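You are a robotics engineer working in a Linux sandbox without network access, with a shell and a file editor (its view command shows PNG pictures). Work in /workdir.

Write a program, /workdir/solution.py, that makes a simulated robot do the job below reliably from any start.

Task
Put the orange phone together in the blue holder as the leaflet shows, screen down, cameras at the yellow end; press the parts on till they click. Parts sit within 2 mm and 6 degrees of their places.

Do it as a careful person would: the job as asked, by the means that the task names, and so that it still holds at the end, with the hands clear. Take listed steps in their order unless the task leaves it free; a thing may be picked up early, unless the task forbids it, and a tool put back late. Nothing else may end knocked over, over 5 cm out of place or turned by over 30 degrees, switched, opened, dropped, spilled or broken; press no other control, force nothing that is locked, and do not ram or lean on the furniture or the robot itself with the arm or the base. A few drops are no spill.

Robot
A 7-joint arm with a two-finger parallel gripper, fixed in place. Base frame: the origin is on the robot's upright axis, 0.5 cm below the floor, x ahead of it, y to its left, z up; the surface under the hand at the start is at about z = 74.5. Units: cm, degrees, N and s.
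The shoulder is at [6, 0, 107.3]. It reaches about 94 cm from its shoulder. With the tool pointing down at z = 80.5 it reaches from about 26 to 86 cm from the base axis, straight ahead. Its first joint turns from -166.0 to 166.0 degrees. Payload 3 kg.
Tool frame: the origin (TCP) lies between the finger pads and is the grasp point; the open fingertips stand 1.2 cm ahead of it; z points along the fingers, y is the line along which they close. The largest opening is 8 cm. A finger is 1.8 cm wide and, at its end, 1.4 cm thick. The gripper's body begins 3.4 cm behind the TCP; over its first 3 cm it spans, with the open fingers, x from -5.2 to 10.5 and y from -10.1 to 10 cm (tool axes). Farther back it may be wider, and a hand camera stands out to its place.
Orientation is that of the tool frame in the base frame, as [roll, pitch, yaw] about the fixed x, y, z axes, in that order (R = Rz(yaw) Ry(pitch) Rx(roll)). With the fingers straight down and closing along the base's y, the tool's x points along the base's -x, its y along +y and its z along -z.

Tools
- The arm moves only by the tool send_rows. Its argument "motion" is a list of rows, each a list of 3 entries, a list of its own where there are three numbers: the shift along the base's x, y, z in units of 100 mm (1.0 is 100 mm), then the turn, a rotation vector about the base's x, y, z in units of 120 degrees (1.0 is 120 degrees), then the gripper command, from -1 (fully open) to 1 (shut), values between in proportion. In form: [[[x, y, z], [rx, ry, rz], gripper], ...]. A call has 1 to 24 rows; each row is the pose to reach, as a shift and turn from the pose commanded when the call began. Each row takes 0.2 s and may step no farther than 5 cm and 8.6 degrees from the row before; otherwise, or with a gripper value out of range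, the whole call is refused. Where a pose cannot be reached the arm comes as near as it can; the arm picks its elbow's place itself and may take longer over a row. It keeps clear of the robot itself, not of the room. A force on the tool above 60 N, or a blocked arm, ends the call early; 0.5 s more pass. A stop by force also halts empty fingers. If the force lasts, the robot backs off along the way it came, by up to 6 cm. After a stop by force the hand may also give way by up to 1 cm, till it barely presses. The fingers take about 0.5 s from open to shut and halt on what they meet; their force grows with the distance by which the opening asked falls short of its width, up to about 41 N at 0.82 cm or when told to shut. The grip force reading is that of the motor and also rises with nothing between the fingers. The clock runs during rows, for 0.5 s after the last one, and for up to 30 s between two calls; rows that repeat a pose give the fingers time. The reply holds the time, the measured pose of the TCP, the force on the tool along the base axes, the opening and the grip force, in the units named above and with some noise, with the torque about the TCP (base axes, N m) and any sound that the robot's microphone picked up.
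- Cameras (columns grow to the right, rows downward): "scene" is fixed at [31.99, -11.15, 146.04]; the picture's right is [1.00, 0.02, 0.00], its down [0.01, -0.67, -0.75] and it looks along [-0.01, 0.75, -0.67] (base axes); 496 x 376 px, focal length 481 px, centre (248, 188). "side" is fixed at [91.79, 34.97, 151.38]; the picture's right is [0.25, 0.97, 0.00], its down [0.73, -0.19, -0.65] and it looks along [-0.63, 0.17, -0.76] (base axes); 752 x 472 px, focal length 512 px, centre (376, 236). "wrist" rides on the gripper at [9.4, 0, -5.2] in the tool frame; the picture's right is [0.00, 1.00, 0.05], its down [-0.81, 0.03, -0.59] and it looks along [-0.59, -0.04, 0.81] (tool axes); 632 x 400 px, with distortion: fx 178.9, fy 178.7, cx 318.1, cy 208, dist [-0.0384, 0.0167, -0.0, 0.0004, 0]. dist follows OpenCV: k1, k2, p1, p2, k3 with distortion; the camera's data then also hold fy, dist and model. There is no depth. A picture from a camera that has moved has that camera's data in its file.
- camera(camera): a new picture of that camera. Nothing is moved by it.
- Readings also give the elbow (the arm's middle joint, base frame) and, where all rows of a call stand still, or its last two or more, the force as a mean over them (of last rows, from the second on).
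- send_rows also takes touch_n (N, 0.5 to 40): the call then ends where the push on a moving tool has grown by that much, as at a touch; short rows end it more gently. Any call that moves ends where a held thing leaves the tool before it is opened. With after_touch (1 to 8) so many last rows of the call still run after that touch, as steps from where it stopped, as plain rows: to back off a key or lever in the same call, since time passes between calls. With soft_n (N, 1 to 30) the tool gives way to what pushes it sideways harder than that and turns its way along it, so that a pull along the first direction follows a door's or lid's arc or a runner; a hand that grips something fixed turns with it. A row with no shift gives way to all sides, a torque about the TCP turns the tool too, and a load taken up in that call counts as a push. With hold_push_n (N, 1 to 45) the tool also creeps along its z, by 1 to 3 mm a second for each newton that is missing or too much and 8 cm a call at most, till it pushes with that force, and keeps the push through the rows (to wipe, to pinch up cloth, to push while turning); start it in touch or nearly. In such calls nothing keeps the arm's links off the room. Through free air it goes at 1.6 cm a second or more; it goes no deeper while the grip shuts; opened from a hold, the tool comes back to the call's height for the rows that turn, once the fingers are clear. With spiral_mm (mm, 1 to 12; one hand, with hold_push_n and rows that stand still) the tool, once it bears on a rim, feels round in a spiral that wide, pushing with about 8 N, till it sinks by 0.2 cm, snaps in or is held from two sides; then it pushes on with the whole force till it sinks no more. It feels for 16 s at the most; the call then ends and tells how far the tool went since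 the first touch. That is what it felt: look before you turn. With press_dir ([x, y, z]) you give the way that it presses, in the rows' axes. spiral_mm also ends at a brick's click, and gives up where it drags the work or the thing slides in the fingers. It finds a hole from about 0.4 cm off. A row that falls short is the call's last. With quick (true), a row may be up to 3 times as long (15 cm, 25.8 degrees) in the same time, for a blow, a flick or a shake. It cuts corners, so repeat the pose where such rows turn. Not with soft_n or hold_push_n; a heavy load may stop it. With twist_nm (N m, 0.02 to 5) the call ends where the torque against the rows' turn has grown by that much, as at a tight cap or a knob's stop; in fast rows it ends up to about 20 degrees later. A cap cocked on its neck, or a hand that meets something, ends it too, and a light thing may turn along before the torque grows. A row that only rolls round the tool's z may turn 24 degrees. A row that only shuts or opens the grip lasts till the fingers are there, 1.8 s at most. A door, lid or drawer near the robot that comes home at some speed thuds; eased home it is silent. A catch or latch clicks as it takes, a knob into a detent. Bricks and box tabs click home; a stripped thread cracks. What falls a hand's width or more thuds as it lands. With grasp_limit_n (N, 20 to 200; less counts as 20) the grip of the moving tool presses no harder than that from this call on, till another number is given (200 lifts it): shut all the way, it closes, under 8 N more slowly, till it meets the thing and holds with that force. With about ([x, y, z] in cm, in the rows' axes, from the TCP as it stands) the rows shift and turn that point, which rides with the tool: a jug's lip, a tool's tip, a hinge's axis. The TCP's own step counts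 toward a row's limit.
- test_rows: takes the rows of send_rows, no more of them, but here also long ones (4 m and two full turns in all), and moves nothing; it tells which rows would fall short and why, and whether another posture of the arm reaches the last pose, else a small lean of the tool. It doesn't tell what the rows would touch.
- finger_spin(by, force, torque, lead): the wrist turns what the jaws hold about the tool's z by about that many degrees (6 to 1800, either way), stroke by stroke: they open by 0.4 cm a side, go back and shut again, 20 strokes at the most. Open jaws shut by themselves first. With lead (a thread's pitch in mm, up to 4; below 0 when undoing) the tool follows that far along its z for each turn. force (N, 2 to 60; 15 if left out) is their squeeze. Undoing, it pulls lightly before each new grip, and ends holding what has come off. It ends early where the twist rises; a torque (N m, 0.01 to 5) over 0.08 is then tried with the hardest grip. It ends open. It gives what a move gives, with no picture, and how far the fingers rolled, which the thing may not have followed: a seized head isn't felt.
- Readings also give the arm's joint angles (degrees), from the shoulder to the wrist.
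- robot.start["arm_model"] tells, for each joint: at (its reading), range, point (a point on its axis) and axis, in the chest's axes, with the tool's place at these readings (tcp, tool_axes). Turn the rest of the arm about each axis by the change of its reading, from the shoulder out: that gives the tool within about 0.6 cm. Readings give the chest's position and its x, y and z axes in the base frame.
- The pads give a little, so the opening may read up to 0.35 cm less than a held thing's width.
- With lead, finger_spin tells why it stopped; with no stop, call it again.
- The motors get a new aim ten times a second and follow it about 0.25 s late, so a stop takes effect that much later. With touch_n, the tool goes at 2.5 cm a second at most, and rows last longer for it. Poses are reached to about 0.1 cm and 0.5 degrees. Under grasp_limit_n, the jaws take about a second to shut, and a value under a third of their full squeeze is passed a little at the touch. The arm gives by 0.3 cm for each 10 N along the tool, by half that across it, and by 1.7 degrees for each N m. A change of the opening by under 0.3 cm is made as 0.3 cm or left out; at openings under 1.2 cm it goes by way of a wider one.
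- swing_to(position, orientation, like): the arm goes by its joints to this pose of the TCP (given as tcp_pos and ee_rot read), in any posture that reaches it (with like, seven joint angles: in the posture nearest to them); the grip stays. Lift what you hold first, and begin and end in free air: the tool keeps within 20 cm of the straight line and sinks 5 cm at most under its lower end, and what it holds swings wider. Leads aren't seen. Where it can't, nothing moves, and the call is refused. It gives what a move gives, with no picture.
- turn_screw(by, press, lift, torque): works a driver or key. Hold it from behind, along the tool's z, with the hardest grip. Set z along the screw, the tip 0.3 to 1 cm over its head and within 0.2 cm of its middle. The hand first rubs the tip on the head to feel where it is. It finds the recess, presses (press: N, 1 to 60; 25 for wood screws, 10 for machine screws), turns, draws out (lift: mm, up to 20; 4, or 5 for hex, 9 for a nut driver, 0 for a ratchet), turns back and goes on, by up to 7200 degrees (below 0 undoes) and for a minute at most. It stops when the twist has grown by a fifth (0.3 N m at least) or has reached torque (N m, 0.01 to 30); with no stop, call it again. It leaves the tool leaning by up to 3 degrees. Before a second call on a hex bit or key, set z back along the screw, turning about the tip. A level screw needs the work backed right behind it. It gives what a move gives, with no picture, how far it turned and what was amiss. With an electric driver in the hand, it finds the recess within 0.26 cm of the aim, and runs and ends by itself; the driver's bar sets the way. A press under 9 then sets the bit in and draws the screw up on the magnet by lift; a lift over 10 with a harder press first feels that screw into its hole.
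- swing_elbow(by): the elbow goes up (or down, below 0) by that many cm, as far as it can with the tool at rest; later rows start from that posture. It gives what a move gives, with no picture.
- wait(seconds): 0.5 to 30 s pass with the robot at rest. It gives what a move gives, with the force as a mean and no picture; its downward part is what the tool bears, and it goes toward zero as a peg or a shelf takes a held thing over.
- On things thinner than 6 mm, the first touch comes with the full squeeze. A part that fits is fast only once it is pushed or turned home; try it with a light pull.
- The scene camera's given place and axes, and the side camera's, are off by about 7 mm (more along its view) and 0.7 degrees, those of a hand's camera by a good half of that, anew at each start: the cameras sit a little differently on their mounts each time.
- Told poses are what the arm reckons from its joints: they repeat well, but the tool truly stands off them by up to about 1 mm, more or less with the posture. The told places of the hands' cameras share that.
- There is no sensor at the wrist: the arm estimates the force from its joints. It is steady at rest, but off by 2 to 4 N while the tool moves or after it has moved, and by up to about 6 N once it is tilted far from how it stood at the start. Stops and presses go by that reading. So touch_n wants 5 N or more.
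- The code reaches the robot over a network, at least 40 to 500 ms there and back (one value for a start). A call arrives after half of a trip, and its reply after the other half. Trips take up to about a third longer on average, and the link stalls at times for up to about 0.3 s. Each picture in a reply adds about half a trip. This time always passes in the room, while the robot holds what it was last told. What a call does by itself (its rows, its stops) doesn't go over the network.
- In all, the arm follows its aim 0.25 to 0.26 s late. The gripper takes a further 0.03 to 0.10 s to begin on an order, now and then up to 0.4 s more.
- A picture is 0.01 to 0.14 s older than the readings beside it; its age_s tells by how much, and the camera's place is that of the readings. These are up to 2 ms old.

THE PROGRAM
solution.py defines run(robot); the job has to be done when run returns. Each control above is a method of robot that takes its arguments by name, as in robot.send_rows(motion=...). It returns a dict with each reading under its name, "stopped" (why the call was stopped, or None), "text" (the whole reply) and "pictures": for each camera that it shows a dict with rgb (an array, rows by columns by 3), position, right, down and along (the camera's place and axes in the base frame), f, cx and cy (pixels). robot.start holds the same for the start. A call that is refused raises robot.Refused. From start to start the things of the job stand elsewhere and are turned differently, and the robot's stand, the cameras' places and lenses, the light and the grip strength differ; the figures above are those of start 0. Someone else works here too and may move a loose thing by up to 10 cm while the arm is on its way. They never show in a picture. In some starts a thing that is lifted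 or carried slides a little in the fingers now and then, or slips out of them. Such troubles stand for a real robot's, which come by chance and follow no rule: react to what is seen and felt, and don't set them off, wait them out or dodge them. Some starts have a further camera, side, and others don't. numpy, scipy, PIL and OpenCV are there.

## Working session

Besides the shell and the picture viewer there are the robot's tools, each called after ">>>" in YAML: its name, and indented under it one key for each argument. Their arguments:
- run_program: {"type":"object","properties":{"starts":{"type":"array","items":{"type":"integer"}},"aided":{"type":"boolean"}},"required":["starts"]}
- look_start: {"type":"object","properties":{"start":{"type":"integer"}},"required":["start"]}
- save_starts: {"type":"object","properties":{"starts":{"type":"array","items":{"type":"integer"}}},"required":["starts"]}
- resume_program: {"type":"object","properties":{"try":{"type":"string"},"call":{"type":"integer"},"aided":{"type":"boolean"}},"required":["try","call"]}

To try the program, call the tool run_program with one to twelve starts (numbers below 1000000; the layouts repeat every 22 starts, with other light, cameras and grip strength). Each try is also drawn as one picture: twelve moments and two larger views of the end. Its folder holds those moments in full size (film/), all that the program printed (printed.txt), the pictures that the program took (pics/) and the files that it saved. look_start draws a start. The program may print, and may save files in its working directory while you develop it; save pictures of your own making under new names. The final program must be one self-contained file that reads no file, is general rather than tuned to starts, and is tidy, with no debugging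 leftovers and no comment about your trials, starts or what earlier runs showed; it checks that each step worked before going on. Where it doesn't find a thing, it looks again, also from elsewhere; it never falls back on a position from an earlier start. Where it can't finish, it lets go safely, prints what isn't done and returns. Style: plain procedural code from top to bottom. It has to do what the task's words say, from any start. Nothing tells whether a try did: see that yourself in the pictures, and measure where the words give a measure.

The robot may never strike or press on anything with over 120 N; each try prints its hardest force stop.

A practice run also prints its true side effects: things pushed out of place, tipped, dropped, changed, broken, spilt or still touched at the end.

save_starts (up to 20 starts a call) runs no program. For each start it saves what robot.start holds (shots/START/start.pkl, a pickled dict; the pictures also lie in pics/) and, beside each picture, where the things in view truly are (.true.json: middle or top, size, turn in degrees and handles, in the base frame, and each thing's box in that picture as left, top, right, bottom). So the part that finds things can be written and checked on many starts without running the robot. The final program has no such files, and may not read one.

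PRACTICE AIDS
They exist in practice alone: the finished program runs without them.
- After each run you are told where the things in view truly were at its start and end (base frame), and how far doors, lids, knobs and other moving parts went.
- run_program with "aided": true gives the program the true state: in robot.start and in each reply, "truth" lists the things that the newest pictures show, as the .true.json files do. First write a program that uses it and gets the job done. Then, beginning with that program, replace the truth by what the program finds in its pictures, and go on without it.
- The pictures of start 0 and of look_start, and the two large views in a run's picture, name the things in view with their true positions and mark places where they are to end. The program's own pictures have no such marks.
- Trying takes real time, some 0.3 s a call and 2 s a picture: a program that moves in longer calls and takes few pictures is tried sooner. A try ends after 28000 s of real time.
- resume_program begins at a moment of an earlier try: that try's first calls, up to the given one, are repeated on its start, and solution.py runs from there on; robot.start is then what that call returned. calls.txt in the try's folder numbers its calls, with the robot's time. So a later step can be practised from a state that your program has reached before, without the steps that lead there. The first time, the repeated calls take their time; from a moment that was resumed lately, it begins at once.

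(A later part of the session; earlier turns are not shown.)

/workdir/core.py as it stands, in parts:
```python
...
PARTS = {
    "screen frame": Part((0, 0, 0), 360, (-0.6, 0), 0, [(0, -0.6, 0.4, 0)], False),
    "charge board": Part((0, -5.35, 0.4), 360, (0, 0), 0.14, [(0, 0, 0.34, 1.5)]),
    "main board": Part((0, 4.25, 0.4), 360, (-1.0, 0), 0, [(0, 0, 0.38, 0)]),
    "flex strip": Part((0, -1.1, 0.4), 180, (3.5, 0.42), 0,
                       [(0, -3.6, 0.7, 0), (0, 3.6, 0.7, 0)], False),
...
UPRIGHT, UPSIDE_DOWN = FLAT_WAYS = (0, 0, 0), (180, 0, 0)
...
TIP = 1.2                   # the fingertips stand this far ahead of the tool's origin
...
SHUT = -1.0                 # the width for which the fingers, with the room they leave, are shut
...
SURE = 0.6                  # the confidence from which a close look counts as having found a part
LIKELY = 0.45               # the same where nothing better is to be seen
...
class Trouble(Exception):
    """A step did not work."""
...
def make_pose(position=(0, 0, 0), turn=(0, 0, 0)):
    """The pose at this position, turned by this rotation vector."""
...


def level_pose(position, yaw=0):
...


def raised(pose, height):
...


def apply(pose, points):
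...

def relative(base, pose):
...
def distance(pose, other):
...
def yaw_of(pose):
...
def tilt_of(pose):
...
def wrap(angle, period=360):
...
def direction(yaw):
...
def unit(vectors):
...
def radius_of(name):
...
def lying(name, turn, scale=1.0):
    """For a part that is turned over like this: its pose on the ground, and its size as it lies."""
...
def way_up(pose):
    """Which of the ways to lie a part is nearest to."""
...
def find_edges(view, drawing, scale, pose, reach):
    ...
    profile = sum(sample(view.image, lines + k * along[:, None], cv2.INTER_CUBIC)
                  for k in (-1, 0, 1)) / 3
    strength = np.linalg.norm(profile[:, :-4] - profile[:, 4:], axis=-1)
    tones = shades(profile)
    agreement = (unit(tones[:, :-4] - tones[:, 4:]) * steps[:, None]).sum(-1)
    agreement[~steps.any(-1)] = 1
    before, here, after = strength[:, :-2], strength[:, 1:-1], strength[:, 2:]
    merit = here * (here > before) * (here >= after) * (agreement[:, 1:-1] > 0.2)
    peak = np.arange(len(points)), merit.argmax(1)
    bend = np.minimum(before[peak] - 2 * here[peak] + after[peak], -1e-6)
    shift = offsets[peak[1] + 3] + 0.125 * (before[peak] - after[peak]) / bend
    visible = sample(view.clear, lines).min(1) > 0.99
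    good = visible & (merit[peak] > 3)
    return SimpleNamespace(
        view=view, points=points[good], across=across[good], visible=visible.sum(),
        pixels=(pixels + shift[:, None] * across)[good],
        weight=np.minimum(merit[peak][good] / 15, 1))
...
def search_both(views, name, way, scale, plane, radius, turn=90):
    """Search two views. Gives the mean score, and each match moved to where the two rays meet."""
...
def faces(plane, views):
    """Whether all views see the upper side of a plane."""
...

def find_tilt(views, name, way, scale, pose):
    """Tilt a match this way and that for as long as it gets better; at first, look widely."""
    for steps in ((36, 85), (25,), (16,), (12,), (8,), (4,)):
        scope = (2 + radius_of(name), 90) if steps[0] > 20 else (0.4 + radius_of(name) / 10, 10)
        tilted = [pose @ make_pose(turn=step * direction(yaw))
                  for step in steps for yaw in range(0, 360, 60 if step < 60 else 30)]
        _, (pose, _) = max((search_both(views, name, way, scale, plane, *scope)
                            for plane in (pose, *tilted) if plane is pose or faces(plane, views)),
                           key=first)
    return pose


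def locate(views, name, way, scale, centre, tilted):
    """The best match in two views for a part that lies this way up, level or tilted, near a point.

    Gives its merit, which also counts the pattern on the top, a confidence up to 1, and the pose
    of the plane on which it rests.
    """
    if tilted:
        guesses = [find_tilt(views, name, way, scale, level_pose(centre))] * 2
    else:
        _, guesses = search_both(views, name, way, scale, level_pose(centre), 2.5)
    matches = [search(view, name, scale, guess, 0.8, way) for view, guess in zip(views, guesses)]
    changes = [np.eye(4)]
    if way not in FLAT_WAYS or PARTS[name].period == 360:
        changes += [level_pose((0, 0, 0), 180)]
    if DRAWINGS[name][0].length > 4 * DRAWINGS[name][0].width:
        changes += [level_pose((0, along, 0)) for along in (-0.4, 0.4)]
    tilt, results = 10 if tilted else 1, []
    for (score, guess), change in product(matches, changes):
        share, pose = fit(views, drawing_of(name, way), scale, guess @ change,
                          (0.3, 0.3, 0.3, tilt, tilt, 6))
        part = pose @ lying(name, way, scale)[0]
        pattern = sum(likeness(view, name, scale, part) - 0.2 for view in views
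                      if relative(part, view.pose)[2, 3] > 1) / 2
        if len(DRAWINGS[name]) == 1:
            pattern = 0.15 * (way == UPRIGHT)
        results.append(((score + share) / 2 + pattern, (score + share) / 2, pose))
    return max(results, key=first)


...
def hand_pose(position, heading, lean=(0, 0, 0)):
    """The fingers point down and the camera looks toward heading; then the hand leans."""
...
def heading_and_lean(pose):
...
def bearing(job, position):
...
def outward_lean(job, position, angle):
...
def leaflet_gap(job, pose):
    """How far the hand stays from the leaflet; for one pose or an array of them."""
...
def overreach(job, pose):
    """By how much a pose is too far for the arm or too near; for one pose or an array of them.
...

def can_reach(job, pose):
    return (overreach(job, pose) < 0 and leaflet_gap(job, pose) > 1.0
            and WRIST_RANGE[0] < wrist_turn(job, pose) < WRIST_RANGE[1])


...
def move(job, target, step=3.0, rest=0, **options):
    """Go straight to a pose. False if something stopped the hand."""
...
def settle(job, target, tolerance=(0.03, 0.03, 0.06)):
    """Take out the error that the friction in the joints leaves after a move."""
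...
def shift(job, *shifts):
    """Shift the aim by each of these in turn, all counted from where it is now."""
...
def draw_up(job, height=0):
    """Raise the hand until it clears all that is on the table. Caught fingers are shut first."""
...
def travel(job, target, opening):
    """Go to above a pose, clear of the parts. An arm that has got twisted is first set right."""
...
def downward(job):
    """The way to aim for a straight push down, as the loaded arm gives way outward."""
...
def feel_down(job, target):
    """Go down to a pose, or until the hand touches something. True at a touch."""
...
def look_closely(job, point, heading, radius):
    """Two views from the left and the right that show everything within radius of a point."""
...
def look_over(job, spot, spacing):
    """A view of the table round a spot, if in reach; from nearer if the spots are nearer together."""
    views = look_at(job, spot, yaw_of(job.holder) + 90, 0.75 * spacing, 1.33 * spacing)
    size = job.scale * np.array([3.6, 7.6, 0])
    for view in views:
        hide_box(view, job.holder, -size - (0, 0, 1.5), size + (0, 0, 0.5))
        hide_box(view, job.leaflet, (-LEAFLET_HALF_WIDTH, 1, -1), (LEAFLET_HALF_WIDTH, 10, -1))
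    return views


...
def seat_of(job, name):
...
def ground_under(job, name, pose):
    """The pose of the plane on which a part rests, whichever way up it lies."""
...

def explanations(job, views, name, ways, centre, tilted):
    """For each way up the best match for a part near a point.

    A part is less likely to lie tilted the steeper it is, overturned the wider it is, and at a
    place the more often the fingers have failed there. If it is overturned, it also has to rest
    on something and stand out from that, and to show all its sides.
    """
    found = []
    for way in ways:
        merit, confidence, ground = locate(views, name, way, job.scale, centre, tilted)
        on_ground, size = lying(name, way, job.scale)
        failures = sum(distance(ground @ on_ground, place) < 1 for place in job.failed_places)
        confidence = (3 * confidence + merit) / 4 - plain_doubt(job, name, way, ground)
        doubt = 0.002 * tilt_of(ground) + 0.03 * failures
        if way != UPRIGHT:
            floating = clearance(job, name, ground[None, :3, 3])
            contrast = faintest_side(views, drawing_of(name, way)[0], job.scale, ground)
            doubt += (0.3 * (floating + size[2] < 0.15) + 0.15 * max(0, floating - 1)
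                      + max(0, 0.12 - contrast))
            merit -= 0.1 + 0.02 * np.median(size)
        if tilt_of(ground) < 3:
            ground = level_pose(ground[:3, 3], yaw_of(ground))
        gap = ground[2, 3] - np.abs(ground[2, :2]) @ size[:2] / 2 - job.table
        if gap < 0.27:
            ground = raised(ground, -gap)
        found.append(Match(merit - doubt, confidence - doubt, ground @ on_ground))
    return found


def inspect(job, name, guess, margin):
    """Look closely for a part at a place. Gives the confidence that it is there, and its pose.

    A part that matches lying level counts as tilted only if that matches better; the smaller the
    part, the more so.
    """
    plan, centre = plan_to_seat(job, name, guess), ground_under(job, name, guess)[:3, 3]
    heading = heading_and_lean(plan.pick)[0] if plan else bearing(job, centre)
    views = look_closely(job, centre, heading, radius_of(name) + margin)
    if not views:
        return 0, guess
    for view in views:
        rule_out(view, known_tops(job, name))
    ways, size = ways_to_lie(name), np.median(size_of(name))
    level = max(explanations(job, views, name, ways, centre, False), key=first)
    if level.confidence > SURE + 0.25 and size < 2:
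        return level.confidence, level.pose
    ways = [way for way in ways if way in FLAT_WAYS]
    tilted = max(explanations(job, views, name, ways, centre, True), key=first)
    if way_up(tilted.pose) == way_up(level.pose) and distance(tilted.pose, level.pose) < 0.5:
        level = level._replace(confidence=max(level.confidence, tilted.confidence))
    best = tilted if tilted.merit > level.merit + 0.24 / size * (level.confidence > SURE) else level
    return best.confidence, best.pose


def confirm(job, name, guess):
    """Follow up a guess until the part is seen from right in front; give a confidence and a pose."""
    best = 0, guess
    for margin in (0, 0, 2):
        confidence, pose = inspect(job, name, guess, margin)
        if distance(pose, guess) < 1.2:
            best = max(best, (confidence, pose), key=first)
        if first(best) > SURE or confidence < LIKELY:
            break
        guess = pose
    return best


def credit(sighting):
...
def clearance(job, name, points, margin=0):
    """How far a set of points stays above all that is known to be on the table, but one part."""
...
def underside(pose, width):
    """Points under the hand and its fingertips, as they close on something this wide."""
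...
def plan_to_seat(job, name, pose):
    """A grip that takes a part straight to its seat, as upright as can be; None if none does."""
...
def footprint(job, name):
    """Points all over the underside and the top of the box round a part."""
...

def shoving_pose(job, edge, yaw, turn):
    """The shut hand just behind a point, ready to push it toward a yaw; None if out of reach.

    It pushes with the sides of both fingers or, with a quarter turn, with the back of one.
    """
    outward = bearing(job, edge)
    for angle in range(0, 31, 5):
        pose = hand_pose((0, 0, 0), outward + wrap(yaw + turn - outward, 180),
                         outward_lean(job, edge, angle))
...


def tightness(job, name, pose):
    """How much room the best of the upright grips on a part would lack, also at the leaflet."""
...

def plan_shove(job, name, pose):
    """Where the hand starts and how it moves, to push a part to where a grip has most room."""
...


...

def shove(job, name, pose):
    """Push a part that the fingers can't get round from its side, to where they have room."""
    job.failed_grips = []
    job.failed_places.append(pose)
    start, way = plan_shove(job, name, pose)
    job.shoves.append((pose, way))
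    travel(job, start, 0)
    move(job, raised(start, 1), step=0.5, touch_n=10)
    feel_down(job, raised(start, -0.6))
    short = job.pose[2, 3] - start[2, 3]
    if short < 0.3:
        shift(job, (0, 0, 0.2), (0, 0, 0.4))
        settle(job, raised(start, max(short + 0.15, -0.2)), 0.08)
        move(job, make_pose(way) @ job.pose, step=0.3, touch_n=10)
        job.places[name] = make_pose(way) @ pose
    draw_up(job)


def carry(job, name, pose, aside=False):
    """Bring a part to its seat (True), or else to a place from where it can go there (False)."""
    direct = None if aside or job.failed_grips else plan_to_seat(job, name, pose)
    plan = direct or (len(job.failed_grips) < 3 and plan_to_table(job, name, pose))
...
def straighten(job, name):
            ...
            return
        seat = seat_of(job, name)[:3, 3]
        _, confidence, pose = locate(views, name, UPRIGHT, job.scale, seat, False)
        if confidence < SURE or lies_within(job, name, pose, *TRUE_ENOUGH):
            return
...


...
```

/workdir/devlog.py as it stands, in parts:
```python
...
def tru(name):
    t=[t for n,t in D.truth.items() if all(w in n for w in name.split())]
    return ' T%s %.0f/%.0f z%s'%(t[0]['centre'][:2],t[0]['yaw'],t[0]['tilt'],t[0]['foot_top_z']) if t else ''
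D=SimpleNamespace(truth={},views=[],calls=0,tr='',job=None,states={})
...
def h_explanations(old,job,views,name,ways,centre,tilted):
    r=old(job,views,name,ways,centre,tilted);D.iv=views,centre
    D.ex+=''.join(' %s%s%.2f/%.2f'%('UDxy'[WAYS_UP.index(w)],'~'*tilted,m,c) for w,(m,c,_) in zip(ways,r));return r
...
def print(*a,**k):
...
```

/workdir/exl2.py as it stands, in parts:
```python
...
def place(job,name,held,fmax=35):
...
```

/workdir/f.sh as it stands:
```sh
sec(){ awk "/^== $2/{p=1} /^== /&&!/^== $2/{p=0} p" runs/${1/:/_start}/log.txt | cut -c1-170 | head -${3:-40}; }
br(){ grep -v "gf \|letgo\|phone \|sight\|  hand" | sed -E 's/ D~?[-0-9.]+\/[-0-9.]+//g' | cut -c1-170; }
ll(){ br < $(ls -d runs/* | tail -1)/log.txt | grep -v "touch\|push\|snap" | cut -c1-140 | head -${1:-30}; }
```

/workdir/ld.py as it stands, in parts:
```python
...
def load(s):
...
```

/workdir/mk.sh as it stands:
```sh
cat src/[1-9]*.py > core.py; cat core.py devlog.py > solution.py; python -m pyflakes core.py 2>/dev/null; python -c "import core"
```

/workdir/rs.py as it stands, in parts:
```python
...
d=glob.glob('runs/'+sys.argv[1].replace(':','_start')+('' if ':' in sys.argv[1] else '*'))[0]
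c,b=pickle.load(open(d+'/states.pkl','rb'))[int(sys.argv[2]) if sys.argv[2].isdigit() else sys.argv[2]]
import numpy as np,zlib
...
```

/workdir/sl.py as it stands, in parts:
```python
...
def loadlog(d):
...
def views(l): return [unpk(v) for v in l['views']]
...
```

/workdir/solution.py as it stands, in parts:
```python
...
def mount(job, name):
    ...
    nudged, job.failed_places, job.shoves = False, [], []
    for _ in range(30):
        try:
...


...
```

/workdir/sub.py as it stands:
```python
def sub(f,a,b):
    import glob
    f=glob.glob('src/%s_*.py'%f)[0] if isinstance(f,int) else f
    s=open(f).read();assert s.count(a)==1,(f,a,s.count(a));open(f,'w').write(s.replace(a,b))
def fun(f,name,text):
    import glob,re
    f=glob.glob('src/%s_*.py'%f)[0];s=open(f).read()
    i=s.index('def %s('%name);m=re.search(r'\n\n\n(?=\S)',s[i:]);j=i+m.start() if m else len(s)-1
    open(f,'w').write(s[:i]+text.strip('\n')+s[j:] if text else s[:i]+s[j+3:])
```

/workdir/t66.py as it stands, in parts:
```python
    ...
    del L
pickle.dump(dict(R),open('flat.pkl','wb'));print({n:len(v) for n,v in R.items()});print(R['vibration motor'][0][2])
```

```bash
cd /workdir && cat > t67.py <<'E'
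from sl import *
import core,importlib.util
src=open('core.py').read()
def variant(a,b):
    assert a in src;g={};exec(src.replace(a,b),g);return g
A='peak = np.arange(len(points)), merit.argmax(1)'
V={'old':variant(A,A),'w':variant(A,'peak = np.arange(len(points)), (merit * agreement[:, 1:-1]).argmax(1)'),'w2':variant(A,'peak = np.arange(len(points)), (merit * agreement[:, 1:-1]**2).argmax(1)')}
R=pickle.load(open('flat.pkl','rb'))
for n in list(R)[int(sys.argv[1])::2]:
    E={k:[] for k in V}
    for a,l,T in R[n][:45 if 'motor' in n else 20]:
        vs=views(l)
        for k,g in V.items():
            m,c,P=g['locate'](vs,n,UPRIGHT,l['scale'],l['pose'][:3,3],False)
            E[k].append((c,np.hypot(*(P[:2,3]-T['centre'][:2])),P[2,3]-T['foot_top_z'][0],wrap(yaw_of(P)-T['yaw'],min(180,PARTS[n].period))))
        l['views']=None
    print('%-19s'%n,' | '.join('%s c%.2f xy%.3f/%.2f z%.2f..%.2f r%.1f'%(k,e[:,0].mean(),e[:,1].mean(),e[:,1].max(),e[:,2].min(),e[:,2].max(),e[:,3].std()) for k,e in E.items() for e in [np.array(e)]),flush=True)
E
export OMP_NUM_THREADS=1; (python t67.py 0 > /tmp/a0 & python t67.py 1 > /tmp/a1; wait); cat /tmp/a0 /tmp/a1
```

```text
back shell          old c0.77 xy0.077/0.19 z-0.15..0.05 r0.2 | w c0.77 xy0.078/0.18 z-0.15..0.05 r0.2 | w2 c0.77 xy0.078/0.18 z-0.15..0.05 r0.2
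charging coil       old c0.88 xy0.078/0.15 z-0.10..0.12 r0.3 | w c0.88 xy0.078/0.15 z-0.10..0.12 r0.3 | w2 c0.88 xy0.078/0.15 z-0.10..0.12 r0.3
flex strip          old c0.83 xy0.090/0.16 z-0.12..0.21 r0.3 | w c0.82 xy0.090/0.16 z-0.12..0.21 r0.3 | w2 c0.83 xy0.090/0.16 z-0.12..0.21 r0.3
loudspeaker         old c0.85 xy0.072/0.18 z-0.14..0.30 r0.6 | w c0.85 xy0.072/0.18 z-0.14..0.30 r0.6 | w2 c0.85 xy0.072/0.18 z-0.14..0.30 r0.6
earpiece            old c0.92 xy0.073/0.14 z-0.11..0.29 r0.5 | w c0.92 xy0.073/0.14 z-0.11..0.29 r0.5 | w2 c0.92 xy0.073/0.14 z-0.11..0.29 r0.5
lens cover          old c0.82 xy0.092/0.18 z-0.16..0.24 r0.4 | w c0.82 xy0.092/0.18 z-0.16..0.24 r0.4 | w2 c0.82 xy0.092/0.18 z-0.16..0.24 r0.4
vibration motor     old c0.87 xy0.082/0.18 z-0.47..0.38 r0.2 | w c0.93 xy0.080/0.18 z-0.16..0.33 r0.3 | w2 c0.93 xy0.080/0.18 z-0.16..0.33 r0.3
heat spreader       old c0.85 xy0.097/0.23 z-0.09..0.24 r0.5 | w c0.85 xy0.097/0.23 z-0.09..0.24 r0.5 | w2 c0.85 xy0.097/0.23 z-0.09..0.24 r0.5
screen frame        old c0.85 xy0.053/0.12 z-0.06..0.19 r0.3 | w c0.85 xy0.053/0.12 z-0.06..0.19 r0.3 | w2 c0.85 xy0.053/0.12 z-0.06..0.19 r0.3
battery             old c0.78 xy0.147/0.23 z-0.16..0.14 r0.4 | w c0.78 xy0.147/0.23 z-0.16..0.15 r0.4 | w2 c0.78 xy0.147/0.23 z-0.16..0.15 r0.4
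main board          old c0.77 xy0.075/0.12 z-0.11..0.17 r0.3 | w c0.77 xy0.075/0.12 z-0.11..0.17 r0.3 | w2 c0.77 xy0.075/0.12 z-0.11..0.17 r0.3
charge board        old c0.77 xy0.069/0.13 z-0.11..0.29 r0.5 | w c0.77 xy0.068/0.13 z-0.11..0.29 r0.5 | w2 c0.77 xy0.068/0.13 z-0.11..0.29 r0.5
small camera        old c0.81 xy0.081/0.16 z-0.10..0.30 r2.7 | w c0.83 xy0.083/0.16 z-0.12..0.31 r2.2 | w2 c0.83 xy0.082/0.16 z-0.13..0.31 r2.2
large camera        old c0.77 xy0.081/0.15 z-0.13..0.34 r1.0 | w c0.77 xy0.081/0.15 z-0.14..0.34 r1.0 | w2 c0.77 xy0.081/0.15 z-0.13..0.34 r1.0
memory module       old c0.77 xy0.082/0.14 z-0.05..0.28 r0.5 | w c0.77 xy0.082/0.14 z-0.05..0.28 r0.5 | w2 c0.77 xy0.082/0.14 z-0.05..0.28 r0.5
fingerprint reader  old c0.95 xy0.090/0.14 z-0.17..0.34 r0.3 | w c0.95 xy0.090/0.14 z-0.17..0.34 r0.3 | w2 c0.95 xy0.090/0.14 z-0.17..0.34 r0.3
```

```bash
cd /workdir && rm -rf src_v5 && cp -r src src_v5 && cat > p1.py <<'E'
from sub import *
sub(4,"peak = np.arange(len(points)), merit.argmax(1)","peak = np.arange(len(points)), (merit * agreement[:, 1:-1]).argmax(1)")
fun(4,'find_tilt','''
def find_tilt(views, name, way, scale, pose):
    """Tilt a match this way and that for as long as it gets better; at first, look widely."""
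    middle = level_pose(pose[:3, 3])
    for steps in ((36, 85), (25,), (16,), (12,), (8,), (4,)):
        scope = (2 + radius_of(name), 90) if steps[0] > 20 else (0.4 + radius_of(name) / 10, 10)
        tilted = [middle @ make_pose(turn=step * direction(yaw))
                  for step in steps for yaw in range(0, 360, 60 if step < 60 else 30)]
        tilted += [pose] if tilt_of(relative(middle, pose)) > 5 else []
        _, (pose, _) = max((search_both(views, name, way, scale, plane, *scope)
                            for plane in (middle, *tilted)
                            if plane is middle or faces(plane, views)), key=first)
        middle = pose
    return pose
''')
sub(4,'''def locate(views, name, way, scale, centre, tilted):
    """The best match in two views for a part that lies this way up, level or tilted, near a point.
''','''def locate(views, name, way, scale, place, tilted):
    """The best match in two views for a part that lies this way up, level or tilted, near a place.
''')
sub(4,"find_tilt(views, name, way, scale, level_pose(centre))","find_tilt(views, name, way, scale, place)")
sub(4,"scale, level_pose(centre), 2.5)","scale, level_pose(place[:3, 3]), 2.5)")
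sub(7,'''def explanations(job, views, name, ways, centre, tilted):
    """For each way up the best match for a part near a point.
''','''def explanations(job, views, name, ways, place, tilted):
    """For each way up the best match for a part near a place.
''')
sub(7,"locate(views, name, way, job.scale, centre, tilted)","locate(views, name, way, job.scale, place, tilted)")
sub(7,"distance(ground @ on_ground, place) < 1 for place in job.failed_places","distance(ground @ on_ground, failed) < 1 for failed in job.failed_places")
sub(7,'''    plan, centre = plan_to_seat(job, name, guess), ground_under(job, name, guess)[:3, 3]
    heading = heading_and_lean(plan.pick)[0] if plan else bearing(job, centre)
    views = look_closely(job, centre, heading, radius_of(name) + margin)
''','''    plan, place = plan_to_seat(job, name, guess), ground_under(job, name, guess)
    heading = heading_and_lean(plan.pick)[0] if plan else bearing(job, place[:3, 3])
    views = look_closely(job, place[:3, 3], heading, radius_of(name) + margin)
''')
sub(7,"name, ways, centre, False)","name, ways, place, False)")
sub(7,"name, ways, centre, True)","name, ways, place, True)")
sub(7,'''        seat = seat_of(job, name)[:3, 3]
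        _, confidence, pose = locate(views, name, UPRIGHT, job.scale, seat, False)
''','''        _, confidence, pose = locate(views, name, UPRIGHT, job.scale, seat_of(job, name), False)
''')
fun(7,'confirm','''
def confirm(job, name, guess):
    """Follow up a guess until the part is seen from right in front; give confidence and pose."""
    best = 0, guess
    for margin, needed in ((0, LIKELY), (0, LIKELY), (2, SURE), (0, SURE)):
        confidence, pose = inspect(job, name, guess, margin)
        trust = confidence if distance(pose, guess) < 1.2 else min(confidence - 0.15, SURE)
        best = max(best, (trust, pose), key=first)
        if trust > SURE or confidence < needed:
            break
        guess = pose
    return best
''')
sub(6,'"""A view of the table round a spot, if in reach; from nearer if the spots are nearer together."""','"""A view of the table round a spot, if in reach; from nearer if the spacing is smaller."""')
sub(5,'''def can_reach(job, pose):
    return (overreach(job, pose) < 0 and leaflet_gap(job, pose) > 1.0
''','''def can_reach(job, pose, gap=1.0):
    return (overreach(job, pose) < 0 and leaflet_gap(job, pose) > gap
''')
fun(7,'shoving_pose','''
def shoving_pose(job, point, heading):
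    """The shut hand with its fingertips at a point, heading this way or the opposite one."""
    outward = bearing(job, point)
    for angle in range(0, 31, 5):
        pose = hand_pose((0, 0, 0), outward + wrap(heading - outward, 180),
                         outward_lean(job, point, angle))
        pose[:3, 3] = point - TIP * pose[:3, 2]
        pose = raised(pose, point[2] - underside(pose, SHUT)[:, 2].min())
        if can_reach(job, pose, gap=-0.3):
            return pose
    return None


def shoving_poses(job, ground, size, yaw):
    """The poses from which the hand can move a part toward a yaw: (cost, pose, whether on top).

    It pushes with the sides of both fingers or with the back of one, or drags the part by its top.
    """
    ahead, left, normal = direction(yaw), direction(yaw + 90), ground[:3, 2]
    half = np.abs(ahead @ ground[:3, :2]) @ size[:2] / 2
    places = [(0.05 * abs(across), turn, across * left - (half + gap) * ahead, False)
              for turn, gap, most in ((0, 1.4, 1), (90, 1.9, 0.5))
              for across in np.arange(-most, most + 0.1, 0.5)]
    places += [(0.3 + 0.1 * along, turn, along * ahead, True)
               for turn in (0, 90) for along in (0, 0.5, 0.9)]
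    for cost, turn, offset, on_top in places:
        offset[2] = ((size[2] if on_top else 0.1) - offset @ normal) / normal[2]
        pose = shoving_pose(job, ground[:3, 3] + offset, yaw + turn)
        if pose is not None:
            yield cost, pose, on_top
''')
fun(7,'plan_shove','''
def obstruction(job, name, points, way):
    """How deep points get into other things as they are moved along a way."""
    return -clearance(job, name, points + np.linspace(0, way, 12)[:, None]).min(initial=0)


def plan_shove(job, name, pose):
    """How to slide a part to where a grip has room, away from where the fingers have failed.

    Gives the pose at which the hand starts, its way, and whether it goes on top of the part.
    """
    ground, (_, size) = ground_under(job, name, pose), lying(name, way_up(pose), job.scale)
    body = apply(raised(pose, 0.2), footprint(job, name))
    room = clearance(job, name, body[:, None], 0.1)
    body, options = body[room >= min(0, room.max())], []
    in_vain = [unit(way) for place, way in job.shoves if distance(place, pose) < 1]
    for yaw in yaw_of(job.holder) + np.arange(0, 360, 15):
        ahead, starts = direction(yaw), list(shoving_poses(job, ground, size, yaw))
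        askew, downhill = abs(wrap(yaw - yaw_of(ground), 90)), ahead @ ground[:3, 2]
        for length in (2.5, 4.5, 7):
            way, end = length * ahead, make_pose((length - 1) * ahead) @ pose
            outcome = (0.02 * length + 0.002 * askew - 0.3 * downhill
                       + 1.5 * tightness(job, name, end) + obstruction(job, name, body, way)
                       + sum(max(0, 6 - distance(end, place)) / 60 for place in job.failed_places)
                       + sum(ahead @ other > 0.9 for other in in_vain))
            options += [(outcome + cost + 2 * obstruction(job, name, underside(start, SHUT), way),
                         start, way, on_top) for cost, start, on_top in starts
                        if can_reach(job, make_pose(way) @ start, gap=-0.3)]
    if not options:
        raise Trouble("it is out of reach")
    return min(options, key=first)[1:]
''')
fun(7,'shove','''
def shove(job, name, pose):
    """Slide a part that the fingers can't get round to where they have room."""
    job.failed_grips = []
    job.failed_places.append(pose)
    start, way, on_top = plan_shove(job, name, pose)
    job.shoves.append((pose, way))
    travel(job, start, 0)
    move(job, raised(start, 1), step=0.5, touch_n=10)
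    feel_down(job, raised(start, -0.8))
    short = job.pose[2, 3] - start[2, 3]
    if short < 0.3:
        if on_top:
            shift(job, 0.05 * downward(job))
        else:
            shift(job, (0, 0, 0.2), (0, 0, 0.4))
            settle(job, raised(start, max(short + 0.15, -0.2)), 0.08)
        move(job, make_pose(way) @ job.pose, step=0.3, touch_n=10)
        job.places[name] = make_pose(way) @ pose
    draw_up(job)
''')
E
python p1.py && sed -i 's/D.iv=views,centre/D.iv=views,centre[:3,3]/' devlog.py && sh mk.sh && cat > t64.py <<'E'
from sl import *
import time
for a in sys.argv[1:]:
    r,i=a.rsplit(':',1);l=loadlog(r)[int(i)];n=l['name'];S=pickle.load(open('runs/'+r.replace(':','_start')+'/states.pkl','rb'))
    job=SimpleNamespace(**pickle.loads(S[n][1]));job.shoves=[];H=job.holder;job.failed_places=[l['pose']]*3
    print(a,n,relative(H,l['pose'])[:3,3].round(1),round(yaw_of(relative(H,l['pose']))),'room %.2f'%tightness(job,n,l['pose']))
    for k in range(3):
        t=time.time();s,w,top=plan_shove(job,n,l['pose']);job.shoves.append((l['pose'],w))
        print('  start',relative(H,s)[:3,3].round(1),'head %.0f lean %.0f'%(wrap(heading_and_lean(s)[0]-yaw_of(H)-90),tilt_of(s)),'top'*top,'way',(w@H[:3,:3]).round(1)[:2],'room %.2f'%tightness(job,n,make_pose(w-unit(w))@l['pose']),'%.1fs'%(time.time()-t))
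E
python t64.py 075:3022:744 075:3022:111 075:3022:120 075:3018:42 075:3018:40 075:3016:85 065:3008:68; cat mr.sh; cat rs.py
```

```text
075:3022:744 fingerprint reader [ 3.8  2.1 -1.3] 53 room 2.62
  start [3.8 2.1 0.2] head 90 lean 0 top way [ 7. -0.] room 0.00 3.5s
  start [4.6 1.6 0.2] head 60 lean 0 top way [ 6.1 -3.5] room 0.00 3.5s
  start [4.6 2.5 0.2] head -60 lean 0 top way [6.1 3.5] room 0.00 3.5s
075:3022:111 large camera [-0.7 12.4 -2.1] 6 room 0.35
  start [-3.3 12.3 -0.5] head -15 lean 15  way [ 6.8 -1.8] room 0.00 1.6s
  start [ 2.  12.4 -0.7] head 15 lean 10  way [-6.8 -1.8] room 0.06 1.5s
  start [-0.6 12.3 -0.2] head 0 lean 5 top way [-0.  -2.5] room 0.03 1.6s
075:3022:120 large camera [-2.7 12.5 -2.1] 89 room 0.38
  start [-5.2 12.4 -0.5] head -15 lean 15  way [ 6.8 -1.8] room 0.01 1.5s
  start [-2.6 12.3 -0.2] head 15 lean 10 top way [-6.8 -1.8] room 0.09 1.6s
  start [-2.9 11.1  0.3] head 60 lean 30 top way [-2.3 -3.9] room 0.00 1.5s
075:3018:42 screen frame [ 6.3 -5.7 -1.7] 1 room 0.26
  start [ 4.2  2.3 -0.1] head 15 lean 0  way [ 1.8 -6.8] room 0.04 2.9s
  start [  4.2 -13.8  -0. ] head -15 lean 0  way [1.8 6.8] room 0.26 2.9s
  start [-0.1 -9.5  0.6] head 30 lean 0  way [2.2 1.2] room 0.26 2.9s
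075:3018:40 screen frame [ 6.4 -0.4 -1.7] 0 room 1.68
  start [ 6.4  7.4 -0.4] head 0 lean 0  way [-0. -7.] room 0.04 3.0s
  start [ 6.4 -8.3 -0.3] head 0 lean 0  way [0. 7.] room 0.27 2.9s
  start [ 6.4 -0.4  0.1] head -30 lean 0 top way [3.5 6.1] room 0.00 3.0s
075:3016:85 flex strip [-3.3 -0.3 -1.8] 0 room 2.06
  start [-4.2 -0.3  0.2] head 90 lean 0 top way [-7. -0.] room 0.00 3.1s
  start [-4.2 -0.3  0.2] head 90 lean 0 top way [-7. -0.] room 0.00 3.0s
  start [-4.2 -0.3  0.2] head 90 lean 0 top way [-7. -0.] room 0.00 3.0s
065:3008:68 main board [ 7.1  3.7 -1.7] -9 room 0.69
  start [ 7.1  7.5 -0.6] head 0 lean 0  way [-0.  -2.5] room 0.13 2.4s
  start [ 7.1  3.7 -0.2] head 15 lean 0 top way [6.8 1.8] room 0.00 2.4s
  start [ 7.1 -0.2 -0.2] head -15 lean 0  way [1.2 4.3] room 0.30 2.3s
# usage: sh mr.sh run key [count]  -> solution.py that resumes and mounts count parts
sh mk.sh && python rs.py "$1" "$2" >> solution.py && cat >> solution.py <<EOT
def resume(robot):
    job=restore(robot)
    if not hasattr(job,'table'):
        job.table=job.holder[2,3]-2.24*job.scale
    if not hasattr(job,'catches'): job.catches=sum(PARTS[n].catch for n in job.mounted)
    if not hasattr(job,'view_to_spare'):
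        pic=robot.r.camera(camera='wrist')['pictures']['wrist'];job.view_to_spare=max(np.degrees(np.arctan(pic['cy']/pic['f']))-tilt_of(relative(job.pose,camera_pose(pic)))+4,0);print('spare',job.view_to_spare)
    job.spacings=getattr(job,'spacings',np.array([11,7.7]))
    if not hasattr(job,'lookout'): h=np.clip(bearing(job,job.holder[:3,3]),-30,85);job.lookout=hand_pose(job.shoulder+50*direction(h)-(0,0,5),h)
    job.holding=None;job.shoves=[];job.failed_places=[];job.bare_spots=BARE;job.failed_grips=getattr(job,'failed_grips',[])
    if not hasattr(job,'posts'): job.posts=dict(job.places)
    try:
        for name in list(PARTS)[len(job.mounted):][:${3:-1}]: mount(job,name)
    except (Trouble,robot.Refused) as t: print("FAILED",t)
    move(job,raised(job.pose,10))
EOT
# usage: rs.py rundir partname  -> prints a prelude restoring job state
import sys,pickle,base64,glob
d=glob.glob('runs/'+sys.argv[1].replace(':','_start')+('' if ':' in sys.argv[1] else '*'))[0]
c,b=pickle.load(open(d+'/states.pkl','rb'))[int(sys.argv[2]) if sys.argv[2].isdigit() else sys.argv[2]]
import numpy as np,zlib
B=pickle.load(open(d+'/states.pkl','rb')).get('bare')
if B is None: B=next((a[4] for a in pickle.load(open('set.pkl','rb')) if a[0]==sys.argv[1]),np.zeros((0,3)))
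B=np.int16(np.round(np.float32(B)*5));B=B[np.argsort(-B[:,2])];B=B[np.unique(B[:,:2],axis=0,return_index=True)[1]]
print(f'''
import zlib,base64
BARE=np.frombuffer(zlib.decompress(base64.b64decode({base64.b64encode(zlib.compress(B.tobytes()))!r})),np.int16).reshape(-1,3)/5
def restore(robot):
    import base64
    job=SimpleNamespace(**pickle.loads(base64.b64decode({base64.b64encode(b)!r})),robot=robot,reading=robot.start)
    if 'tcp_pos' in robot.start: job.pose=tool_pose(robot.start)
    D.calls={c};D.job=job
    return job
''');print(d,'call',c,file=sys.stderr)
```

```bash
cd /workdir && cat > keys.py <<'E'
import pickle,sys
for a in sys.argv[1:]:
    r,c=a.rsplit(':',1);S=pickle.load(open('runs/'+r.replace(':','_start')+'/states.pkl','rb'));print(a,sorted(k for k in S if isinstance(k,int) and k>=int(c))[:3])
E
python keys.py 075:3018:161 075:3019:234 075:3016:625 075:3022:896 075:3021:1592 075:3022:3483; sh mr.sh 075:3018 161
```

```text
075:3018:161 [161, 178, 203]
075:3019:234 [238]
075:3016:625 [629, 779, 893]
075:3022:896 [900, 939, 956]
075:3021:1592 [1596]
075:3022:3483 [3487, 3569, 3597]runs/075_start3018 call 161
```

>>> resume_program:
  try: "075_start3018"
  call: 161
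  aided: true

```text
start 3018: the program ran to its end; ended at 955 s after 271 calls; force stops 0; side effects: none; picture: runs/076_start3018/film.png
truly, at the start (base frame, cm): screen frame middle [58.6, -2.4, 75.9], turned 82.0 degrees; orange flex strip middle [59.4, 31.1, 75.9], turned -105.0 degrees; green main board middle [53.7, 26.1, 75.7], turned 91.0 degrees; blue charge board middle [63.2, 24.5, 75.8], turned 82.0 degrees; black earpiece middle [54.8, 37.9, 75.8], turned 80.0 degrees; silver memory module middle [68.7, 47.2, 75.7], turned -97.0 degrees; copper heat spreader middle [57.0, 49.4, 75.7], turned 66.0 degrees; large black camera middle [60.4, 37.1, 75.8], turned 65.0 degrees; white loudspeaker middle [66.7, 36.0, 75.8], turned 99.0 degrees; yellow-edged battery middle [53.5, -11.4, 75.8], turned 60.0 degrees; charging coil middle [61.9, -12.1, 75.8], turned 87.0 degrees; orange back shell middle [54.5, -20.6, 75.9], turned 81.0 degrees; lens cover middle [67.4, 41.2, 75.8], turned 98.0 degrees; round fingerprint reader middle [55.8, 43.5, 75.7], turned -100.0 degrees
truly, at the end (base frame, cm): screen frame middle [67.0, 11.8, 76.5], turned -91.0 degrees; orange flex strip middle [59.4, 31.1, 75.9], turned -105.0 degrees; green main board middle [53.7, 26.1, 75.7], turned 91.0 degrees; blue charge board middle [63.2, 24.5, 75.8], turned 82.0 degrees; black earpiece middle [54.8, 37.9, 75.8], turned 80.0 degrees; silver memory module middle [68.7, 47.2, 75.7], turned -97.0 degrees; copper heat spreader middle [57.0, 49.4, 75.7], turned 66.0 degrees; large black camera middle [60.4, 37.1, 75.8], turned 65.0 degrees; small gold camera middle [61.7, 42.4, 75.8], turned 80.0 degrees; round vibration motor middle [62.9,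 48.3, 75.8], turned 91.0 degrees; white loudspeaker middle [66.7, 36.0, 75.8], turned 99.0 degrees; yellow-edged battery middle [53.5, -11.4, 75.8], turned 60.0 degrees; charging coil middle [61.9, -12.1, 75.8], turned 87.0 degrees; orange back shell middle [54.5, -20.6, 75.9], turned 81.0 degrees; lens cover middle [67.4, 41.2, 75.8], turned 98.0 degrees; round fingerprint reader middle [55.8, 43.5, 75.7], turned -100.0 degrees
screen frame: the fingers met something beside it
screen frame: the fingers met something beside it
screen frame: the fingers met something beside it
screen frame: the fingers met something beside it
screen frame: the fingers met something beside it
screen frame: the fingers met something beside it
```

```bash
cd /workdir && . ./f.sh; ll 60 | grep "take\|SHOVE"; sh mr.sh 075:3019 238
```

```text
  SHOVE 179 (66.55 5.31 74.50) -90.9 -> (59.55 5.40 74.50) -90.9  -1/-1:800.4 0/-1:767.3 6/-3:752.8 -0/-0:753.5 -1/0:755.3 0/1:755.5 -0/1:75
  take 200 off 0.7 -0.5 10.8 open 6.00/5.65 lean 3 wrist 173
  take 226 off 0.3 0.3 11.6 open 6.00/5.65 lean 1 wrist 173
  take 254 off 0.0 0.0 19.1 open 6.00/5.65 lean 9 wrist 174
  SHOVE 271 (61.25 5.51 74.51) -90.7 -> (54.47 3.78 74.51) -90.7  -1/-1:800.3 0/-1:770.5 1/-1:760.5 -1/-0:763.7 -0/0:762.4 -0/-0:762.2 -1/0:
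  take 291 off 0.1 0.0 13.1 open 6.00/5.65 lean 4 wrist -11
  take 316 off -0.2 -0.1 13.0 open 6.00/5.65 lean 3 wrist 169
  take 343 off 0.3 0.2 12.7 open 6.00/5.65 lean 4 wrist -11
  SHOVE 359 (58.23 5.12 74.04) -94.6 -> (51.23 5.20 74.04) -94.6  -1/-1:800.3 0/0:763.9 -0/-0:752.7 -2/0:756.7 -2/-1:754.3 -3/-0:754.3 -1/1:
  take 377 off -0.1 -0.4 0.7 open 5.55/5.65 lean 0 wrist -13
  take 401 off 0.2 -0.4 0.5 open 5.55/5.65 lean 0 wrist -74runs/075_start3019 call 238
```

>>> resume_program:
  try: "075_start3019"
  call: 238
  aided: true

```text
start 3019: the program ran to its end; ended at 587 s after 50 calls; force stops 0; side effects: none; picture: runs/077_start3019/film.png
truly, at the start (base frame, cm): screen frame middle [68.2, 10.4, 75.1], turned -99.0 degrees; orange flex strip middle [55.1, -18.6, 75.0], turned -72.0 degrees; green main board middle [57.8, -10.6, 74.8], turned -71.0 degrees; blue charge board middle [48.2, -13.7, 74.9], turned -82.0 degrees; black earpiece middle [62.9, -22.0, 74.9], turned 113.0 degrees; silver memory module middle [64.8, -27.6, 74.8], turned 98.0 degrees; copper heat spreader middle [66.2, -33.0, 74.8], turned -72.0 degrees; large black camera middle [60.6, -35.1, 74.9], turned 141.0 degrees; small gold camera middle [54.3, -36.4, 74.9], turned 124.0 degrees; round vibration motor middle [56.6, -23.7, 74.9], turned 84.0 degrees; white loudspeaker middle [51.1, -26.2, 74.9], turned -71.0 degrees; yellow-edged battery middle [73.6, 19.1, 75.0], turned -73.0 degrees; charging coil middle [65.0, 20.4, 74.9], turned 81.0 degrees; orange back shell middle [69.5, 30.2, 75.0], turned 68.0 degrees; lens cover middle [52.8, -31.0, 74.8], turned 102.0 degrees; round fingerprint reader middle [58.5, -29.6, 74.8], turned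 91.0 degrees
truly, at the end (base frame, cm): screen frame middle [67.5, 0.5, 75.7], turned -100.0 degrees; orange flex strip middle [55.1, -18.6, 75.0], turned -72.0 degrees; green main board middle [57.8, -10.5, 74.8], turned -71.0 degrees; blue charge board middle [62.4, 1.4, 75.9], turned -100.0 degrees; black earpiece middle [62.9, -22.0, 74.9], turned 113.0 degrees; silver memory module middle [64.8, -27.6, 74.8], turned 98.0 degrees; copper heat spreader middle [66.2, -32.9, 74.8], turned -72.0 degrees; large black camera middle [60.6, -35.0, 74.9], turned 141.0 degrees; small gold camera middle [54.3, -36.4, 74.9], turned 124.0 degrees; round vibration motor middle [56.5, -23.6, 74.9], turned 84.0 degrees; white loudspeaker middle [51.1, -26.1, 74.9], turned -71.0 degrees; yellow-edged battery middle [73.6, 19.1, 75.0], turned -73.0 degrees; charging coil middle [65.0, 20.4, 74.9], turned 81.0 degrees; orange back shell middle [69.5, 30.2, 75.0], turned 68.0 degrees; lens cover middle [52.8, -31.0, 74.8], turned 102.0 degrees; round fingerprint reader middle [58.5, -29.5, 74.8], turned 91.0 degrees
```

```bash
cd /workdir && . ./f.sh; ll 20; sh mr.sh 075:3016 629; sed -i 's/for _ in range(30):/for _ in range(8):/' solution.py
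```

```text
== charge board call 238 t 513.0 q3 0
  loc 1  U0.21/0.32 x0.19/0.15 U~0.96/0.78 (49.85 -12.31 74.22) -76.9 tilt 25   T[49.9, -12.2] -77/24 z[73.7, 75.3]
  loc 2  U0.34/0.43 x0.09/0.03 U~0.82/0.67 (49.82 -12.33 74.21) -77.2 tilt 25   T[49.9, -12.2] -77/24 z[73.7, 75.3]
  take 258 off -0.2 -0.2 0.6 open 5.12/5.24 lean 25 wrist 28
  seat charge board: 0.97/0.73 0.6 0.2 1.0 0.4 T 0.4 0.2 0.0 0
cpu 14.879222531runs/075_start3016 call 629
```

>>> resume_program:
  try: "075_start3016"
  call: 629
  aided: true

```text
start 3016: the program ran to its end; ended at 2859 s after 884 calls; force stops 0; side effects: none; picture: runs/078_start3016/film.png
truly, at the start (base frame, cm): screen frame middle [67.1, 11.6, 76.4], turned -86.0 degrees; orange flex strip middle [56.3, 44.4, 76.4], turned 80.0 degrees; green main board middle [50.0, 38.5, 76.2], turned 74.0 degrees; blue charge board middle [59.3, 37.5, 76.3], turned -74.0 degrees; black earpiece middle [51.7, 51.1, 76.2], turned 80.0 degrees; silver memory module middle [52.7, 56.9, 76.2], turned 80.0 degrees; copper heat spreader middle [54.3, 62.9, 76.1], turned -104.0 degrees; large black camera middle [57.3, 50.1, 76.3], turned 80.0 degrees; small gold camera middle [58.4, 55.9, 76.3], turned 80.0 degrees; round vibration motor middle [59.5, 61.7, 76.2], turned 80.0 degrees; white loudspeaker middle [63.0, 49.0, 76.3], turned 80.0 degrees; yellow-edged battery middle [67.3, -1.3, 76.3], turned -101.0 degrees; charging coil middle [77.2, 2.1, 76.2], turned 141.0 degrees; orange back shell middle [73.9, -11.1, 76.4], turned -57.0 degrees; lens cover middle [63.6, 54.9, 76.2], turned 69.0 degrees; round fingerprint reader middle [65.0, 60.9, 76.2], turned 64.0 degrees
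truly, at the end (base frame, cm): screen frame middle [70.0, 28.7, 77.1], turned -76.0 degrees; orange flex strip middle [68.5, 33.5, 75.0], turned -76.0 degrees; green main board middle [74.4, 29.7, 77.2], turned -76.0 degrees; blue charge board middle [64.5, 27.3, 77.3], turned -76.0 degrees; black earpiece middle [51.6, 51.1, 76.2], turned 79.0 degrees; silver memory module middle [52.7, 56.9, 76.2], turned 79.0 degrees; copper heat spreader middle [54.2, 62.9, 76.1], turned -105.0 degrees; large black camera middle [57.3, 50.0, 76.3], turned 79.0 degrees; small gold camera middle [58.3, 55.9, 76.3], turned 79.0 degrees; round vibration motor middle [59.4, 61.7, 76.2], turned 79.0 degrees; white loudspeaker middle [62.9, 49.0, 76.3], turned 79.0 degrees; yellow-edged battery middle [67.3, -1.3, 76.3], turned -101.0 degrees; charging coil middle [77.2, 2.1, 76.2], turned 141.0 degrees; orange back shell middle [73.9, -11.1, 76.4], turned -57.0 degrees; lens cover middle [63.5, 54.9, 76.2], turned 69.0 degrees; round fingerprint reader middle [64.9, 60.8, 76.2], turned 64.0 degrees
flex strip: the fingers met something beside it
flex strip: the fingers met something beside it
FAILED lost
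```

```bash
cd /workdir && . ./f.sh; ll 200 | grep -v "loc.* U-\?0\.[0-3]" | head -40
```

```text
== flex strip call 629 t 1159.8 q3 0
  loc 2  U0.58/0.60 y0.12/0.02 U~0.44/0.47 (68.80 31.85 75.19) -77.0 tilt 0   T[68.8, 31.9] 102/0 z[75.1, 75.9]
  loc 3  U0.47/0.52 y0.13/0.05 U~0.38/0.51 (69.75 31.82 74.25) -77.8 tilt 0   T[68.8, 31.9] 102/0 z[75.1, 75.9]
  loc 6  U0.69/0.67 y0.27/0.27 U~0.31/0.45 (68.78 31.87 75.11) -77.7 tilt 0   T[68.8, 31.9] 102/0 z[75.1, 75.9]
  SHOVE 663 (68.78 31.87 75.11) -77.7 -> (67.68 36.24 75.11) -77.7  2/-0:805.1 0/-1:781.0 3/-0:764.2 4/-1:764.2 1/-1:762.6 -0/-1:804.9
  loc 8  U0.42/0.45 y0.19/0.17 U~0.13/0.29 (68.37 33.37 74.95) -75.9 tilt 0   T[68.4, 33.5] -76/113 z[74.3, 75.8]
  loc 9  U0.55/0.53 y0.21/0.21 U~0.06/0.22 (68.48 33.30 74.64) -76.2 tilt 0   T[68.4, 33.5] -76/113 z[74.3, 75.8]
  loc 10  U0.51/0.49 y-0.12/-0.13 U~0.26/0.39 (68.50 33.30 74.63) -76.1 tilt 0   T[68.4, 33.5] -76/113 z[74.3, 75.8]
  loc 12  U0.49/0.35 y0.29/0.26 U~0.21/0.37 (72.96 29.45 77.34) -76.6 tilt 0   T[68.4, 33.5] -76/113 z[74.3, 75.8]
  loc 17  U0.50/0.48 y-0.13/-0.16 U~0.30/0.37 (78.43 30.52 74.78) 17.1 tilt 0   T[68.4, 33.5] -76/113 z[74.3, 75.8]
  loc 18  U0.50/0.46 y0.19/0.17 U~0.35/0.48 (79.33 31.35 74.25) 19.8 tilt 0   T[68.4, 33.5] -76/113 z[74.3, 75.8]
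  loc 28  U0.66/0.58 y0.31/0.28 U~0.30/0.44 (88.77 20.35 74.67) 20.8 tilt 0   T[68.4, 33.5] -76/113 z[74.3, 75.8]
  loc 35  U0.61/0.49 y-0.16/-0.20 U~0.37/0.32 (76.18 -6.98 75.32) -57.7 tilt 0   T[68.4, 33.5] -76/113 z[74.3, 75.8]
  loc 36  U0.43/0.42 y-0.05/-0.08 U~0.28/0.37 (76.13 -7.41 75.27) -51.7 tilt 0   T[68.4, 33.5] -76/113 z[74.3, 75.8]
  loc 42  U0.49/0.41 y0.09/0.08 U~0.06/0.22 (78.77 -10.87 75.34) -60.3 tilt 0   T[68.4, 33.5] -76/113 z[74.3, 75.8]
  loc 46  U0.53/0.50 y0.23/0.20 U~0.05/0.22 (70.33 -10.22 74.70) -57.2 tilt 0   T[68.4, 33.5] -76/113 z[74.3, 75.8]
  loc 47  U0.64/0.50 y-0.03/-0.06 U~0.40/0.38 (70.19 -12.05 74.59) -57.4 tilt 0   T[68.4, 33.5] -76/113 z[74.3, 75.8]
  loc 48  U0.63/0.51 y-0.02/-0.05 U~0.50/0.46 (69.51 -10.88 76.83) -57.2 tilt 0   T[68.4, 33.5] -76/113 z[74.3, 75.8]
  SHOVE 802 (68.48 33.30 74.64) -76.2 -> (68.48 33.30 74.64) -76.2  0/-1:805.4 1/-0:776.5 2/0:769.2 -1/-0:805.0
  loc 51  U0.53/0.51 y-0.12/-0.13 U~0.17/0.31 (68.51 33.29 74.55) -76.2 tilt 0   T[68.5, 33.5] -76/113 z[74.3, 75.8]
  loc 52  U0.54/0.52 y0.12/0.03 U~0.11/0.27 (68.49 33.28 74.58) -76.0 tilt 0   T[68.5, 33.5] -76/113 z[74.3, 75.8]
  loc 53  U0.51/0.50 y-0.06/-0.00 U~0.26/0.35 (68.49 33.30 74.61) -76.0 tilt 0   T[68.5, 33.5] -76/113 z[74.3, 75.8]
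  loc 55  U0.43/0.34 y0.13/0.18 U~0.25/0.30 (68.72 29.76 77.29) -78.5 tilt 0 miss -14.4 1.8 2.5 -2.2  T[68.5, 33.5] -76/113 z[74.3, 75.8]
  loc 73  U0.47/0.43 y-0.14/-0.21 U~0.48/0.42 (76.47 -7.56 77.69) 23.0 tilt 59   T[68.5, 33.5] -76/113 z[74.3, 75.8]
  loc 81  U0.51/0.39 y0.08/0.14 U~0.33/0.38 (78.75 -10.70 75.24) -62.5 tilt 0   T[68.5, 33.5] -76/113 z[74.3, 75.8]
  loc 83  U0.49/0.47 y0.22/0.20 U~0.27/0.27 (77.76 -11.75 76.79) -57.5 tilt 0   T[68.5, 33.5] -76/113 z[74.3, 75.8]
  loc 86  U0.55/0.49 y0.23/0.21 U~0.27/0.37 (70.85 -9.89 74.90) -57.2 tilt 0   T[68.5, 33.5] -76/113 z[74.3, 75.8]
  loc 87  U0.64/0.53 y-0.01/-0.04 U~0.50/0.40 (72.85 -8.73 76.79) -57.3 tilt 0   T[68.5, 33.5] -76/113 z[74.3, 75.8]
  loc 88  U0.53/0.51 y-0.06/-0.08 U~0.28/0.39 (73.09 -8.60 76.81) -57.6 tilt 0   T[68.5, 33.5] -76/113 z[74.3, 75.8]
  SHOVE 930 (68.49 33.28 74.58) -76.0 -> (68.49 33.28 74.58) -76.0  -0/-0:806.0 1/-1:775.3 2/-1:769.1 -1/0:805.2
  loc 91  U0.50/0.48 y-0.16/-0.18 U~0.13/0.28 (68.54 33.29 74.57) -76.1 tilt 0   T[68.5, 33.5] -76/113 z[74.3, 75.8]
  loc 92  U0.49/0.47 y0.05/0.10 U~0.09/0.25 (68.51 33.30 74.57) -76.1 tilt 0   T[68.5, 33.5] -76/113 z[74.3, 75.8]
  loc 93  U0.47/0.45 y-0.07/-0.01 U~0.19/0.33 (68.53 33.29 74.60) -76.1 tilt 0   T[68.5, 33.5] -76/113 z[74.3, 75.8]
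  loc 95  U0.41/0.30 y0.08/0.10 U~0.31/0.44 (68.79 29.83 77.21) -77.9 tilt 0 miss -14.8 2.8 1.7 -1.7  T[68.5, 33.5] -76/113 z[74.3, 75.8]
  loc 100  U0.57/0.53 y0.13/0.10 U~0.31/0.37 (78.31 30.44 74.81) 13.0 tilt 0   T[68.5, 33.5] -76/113 z[74.3, 75.8]
  loc 101  U0.49/0.51 y0.08/0.06 U~0.71/0.66 (82.61 35.86 74.81) 18.5 tilt 3   T[68.5, 33.5] -76/113 z[74.3, 75.8]
  loc 104  U0.63/0.55 y0.18/0.16 U~0.46/0.48 (88.41 20.25 74.94) 20.9 tilt 0   T[68.5, 33.5] -76/113 z[74.3, 75.8]
  loc 127  U0.55/0.42 y0.05/0.07 U~0.37/0.40 (78.77 -10.79 75.27) -60.9 tilt 0   T[68.5, 33.5] -76/113 z[74.3, 75.8]
  take 1086 off 0.6 -1.6 16.6 open 1.65/1.27 lean 26 wrist -15
  ** 1090 flex strip: the fingers met something beside it
```

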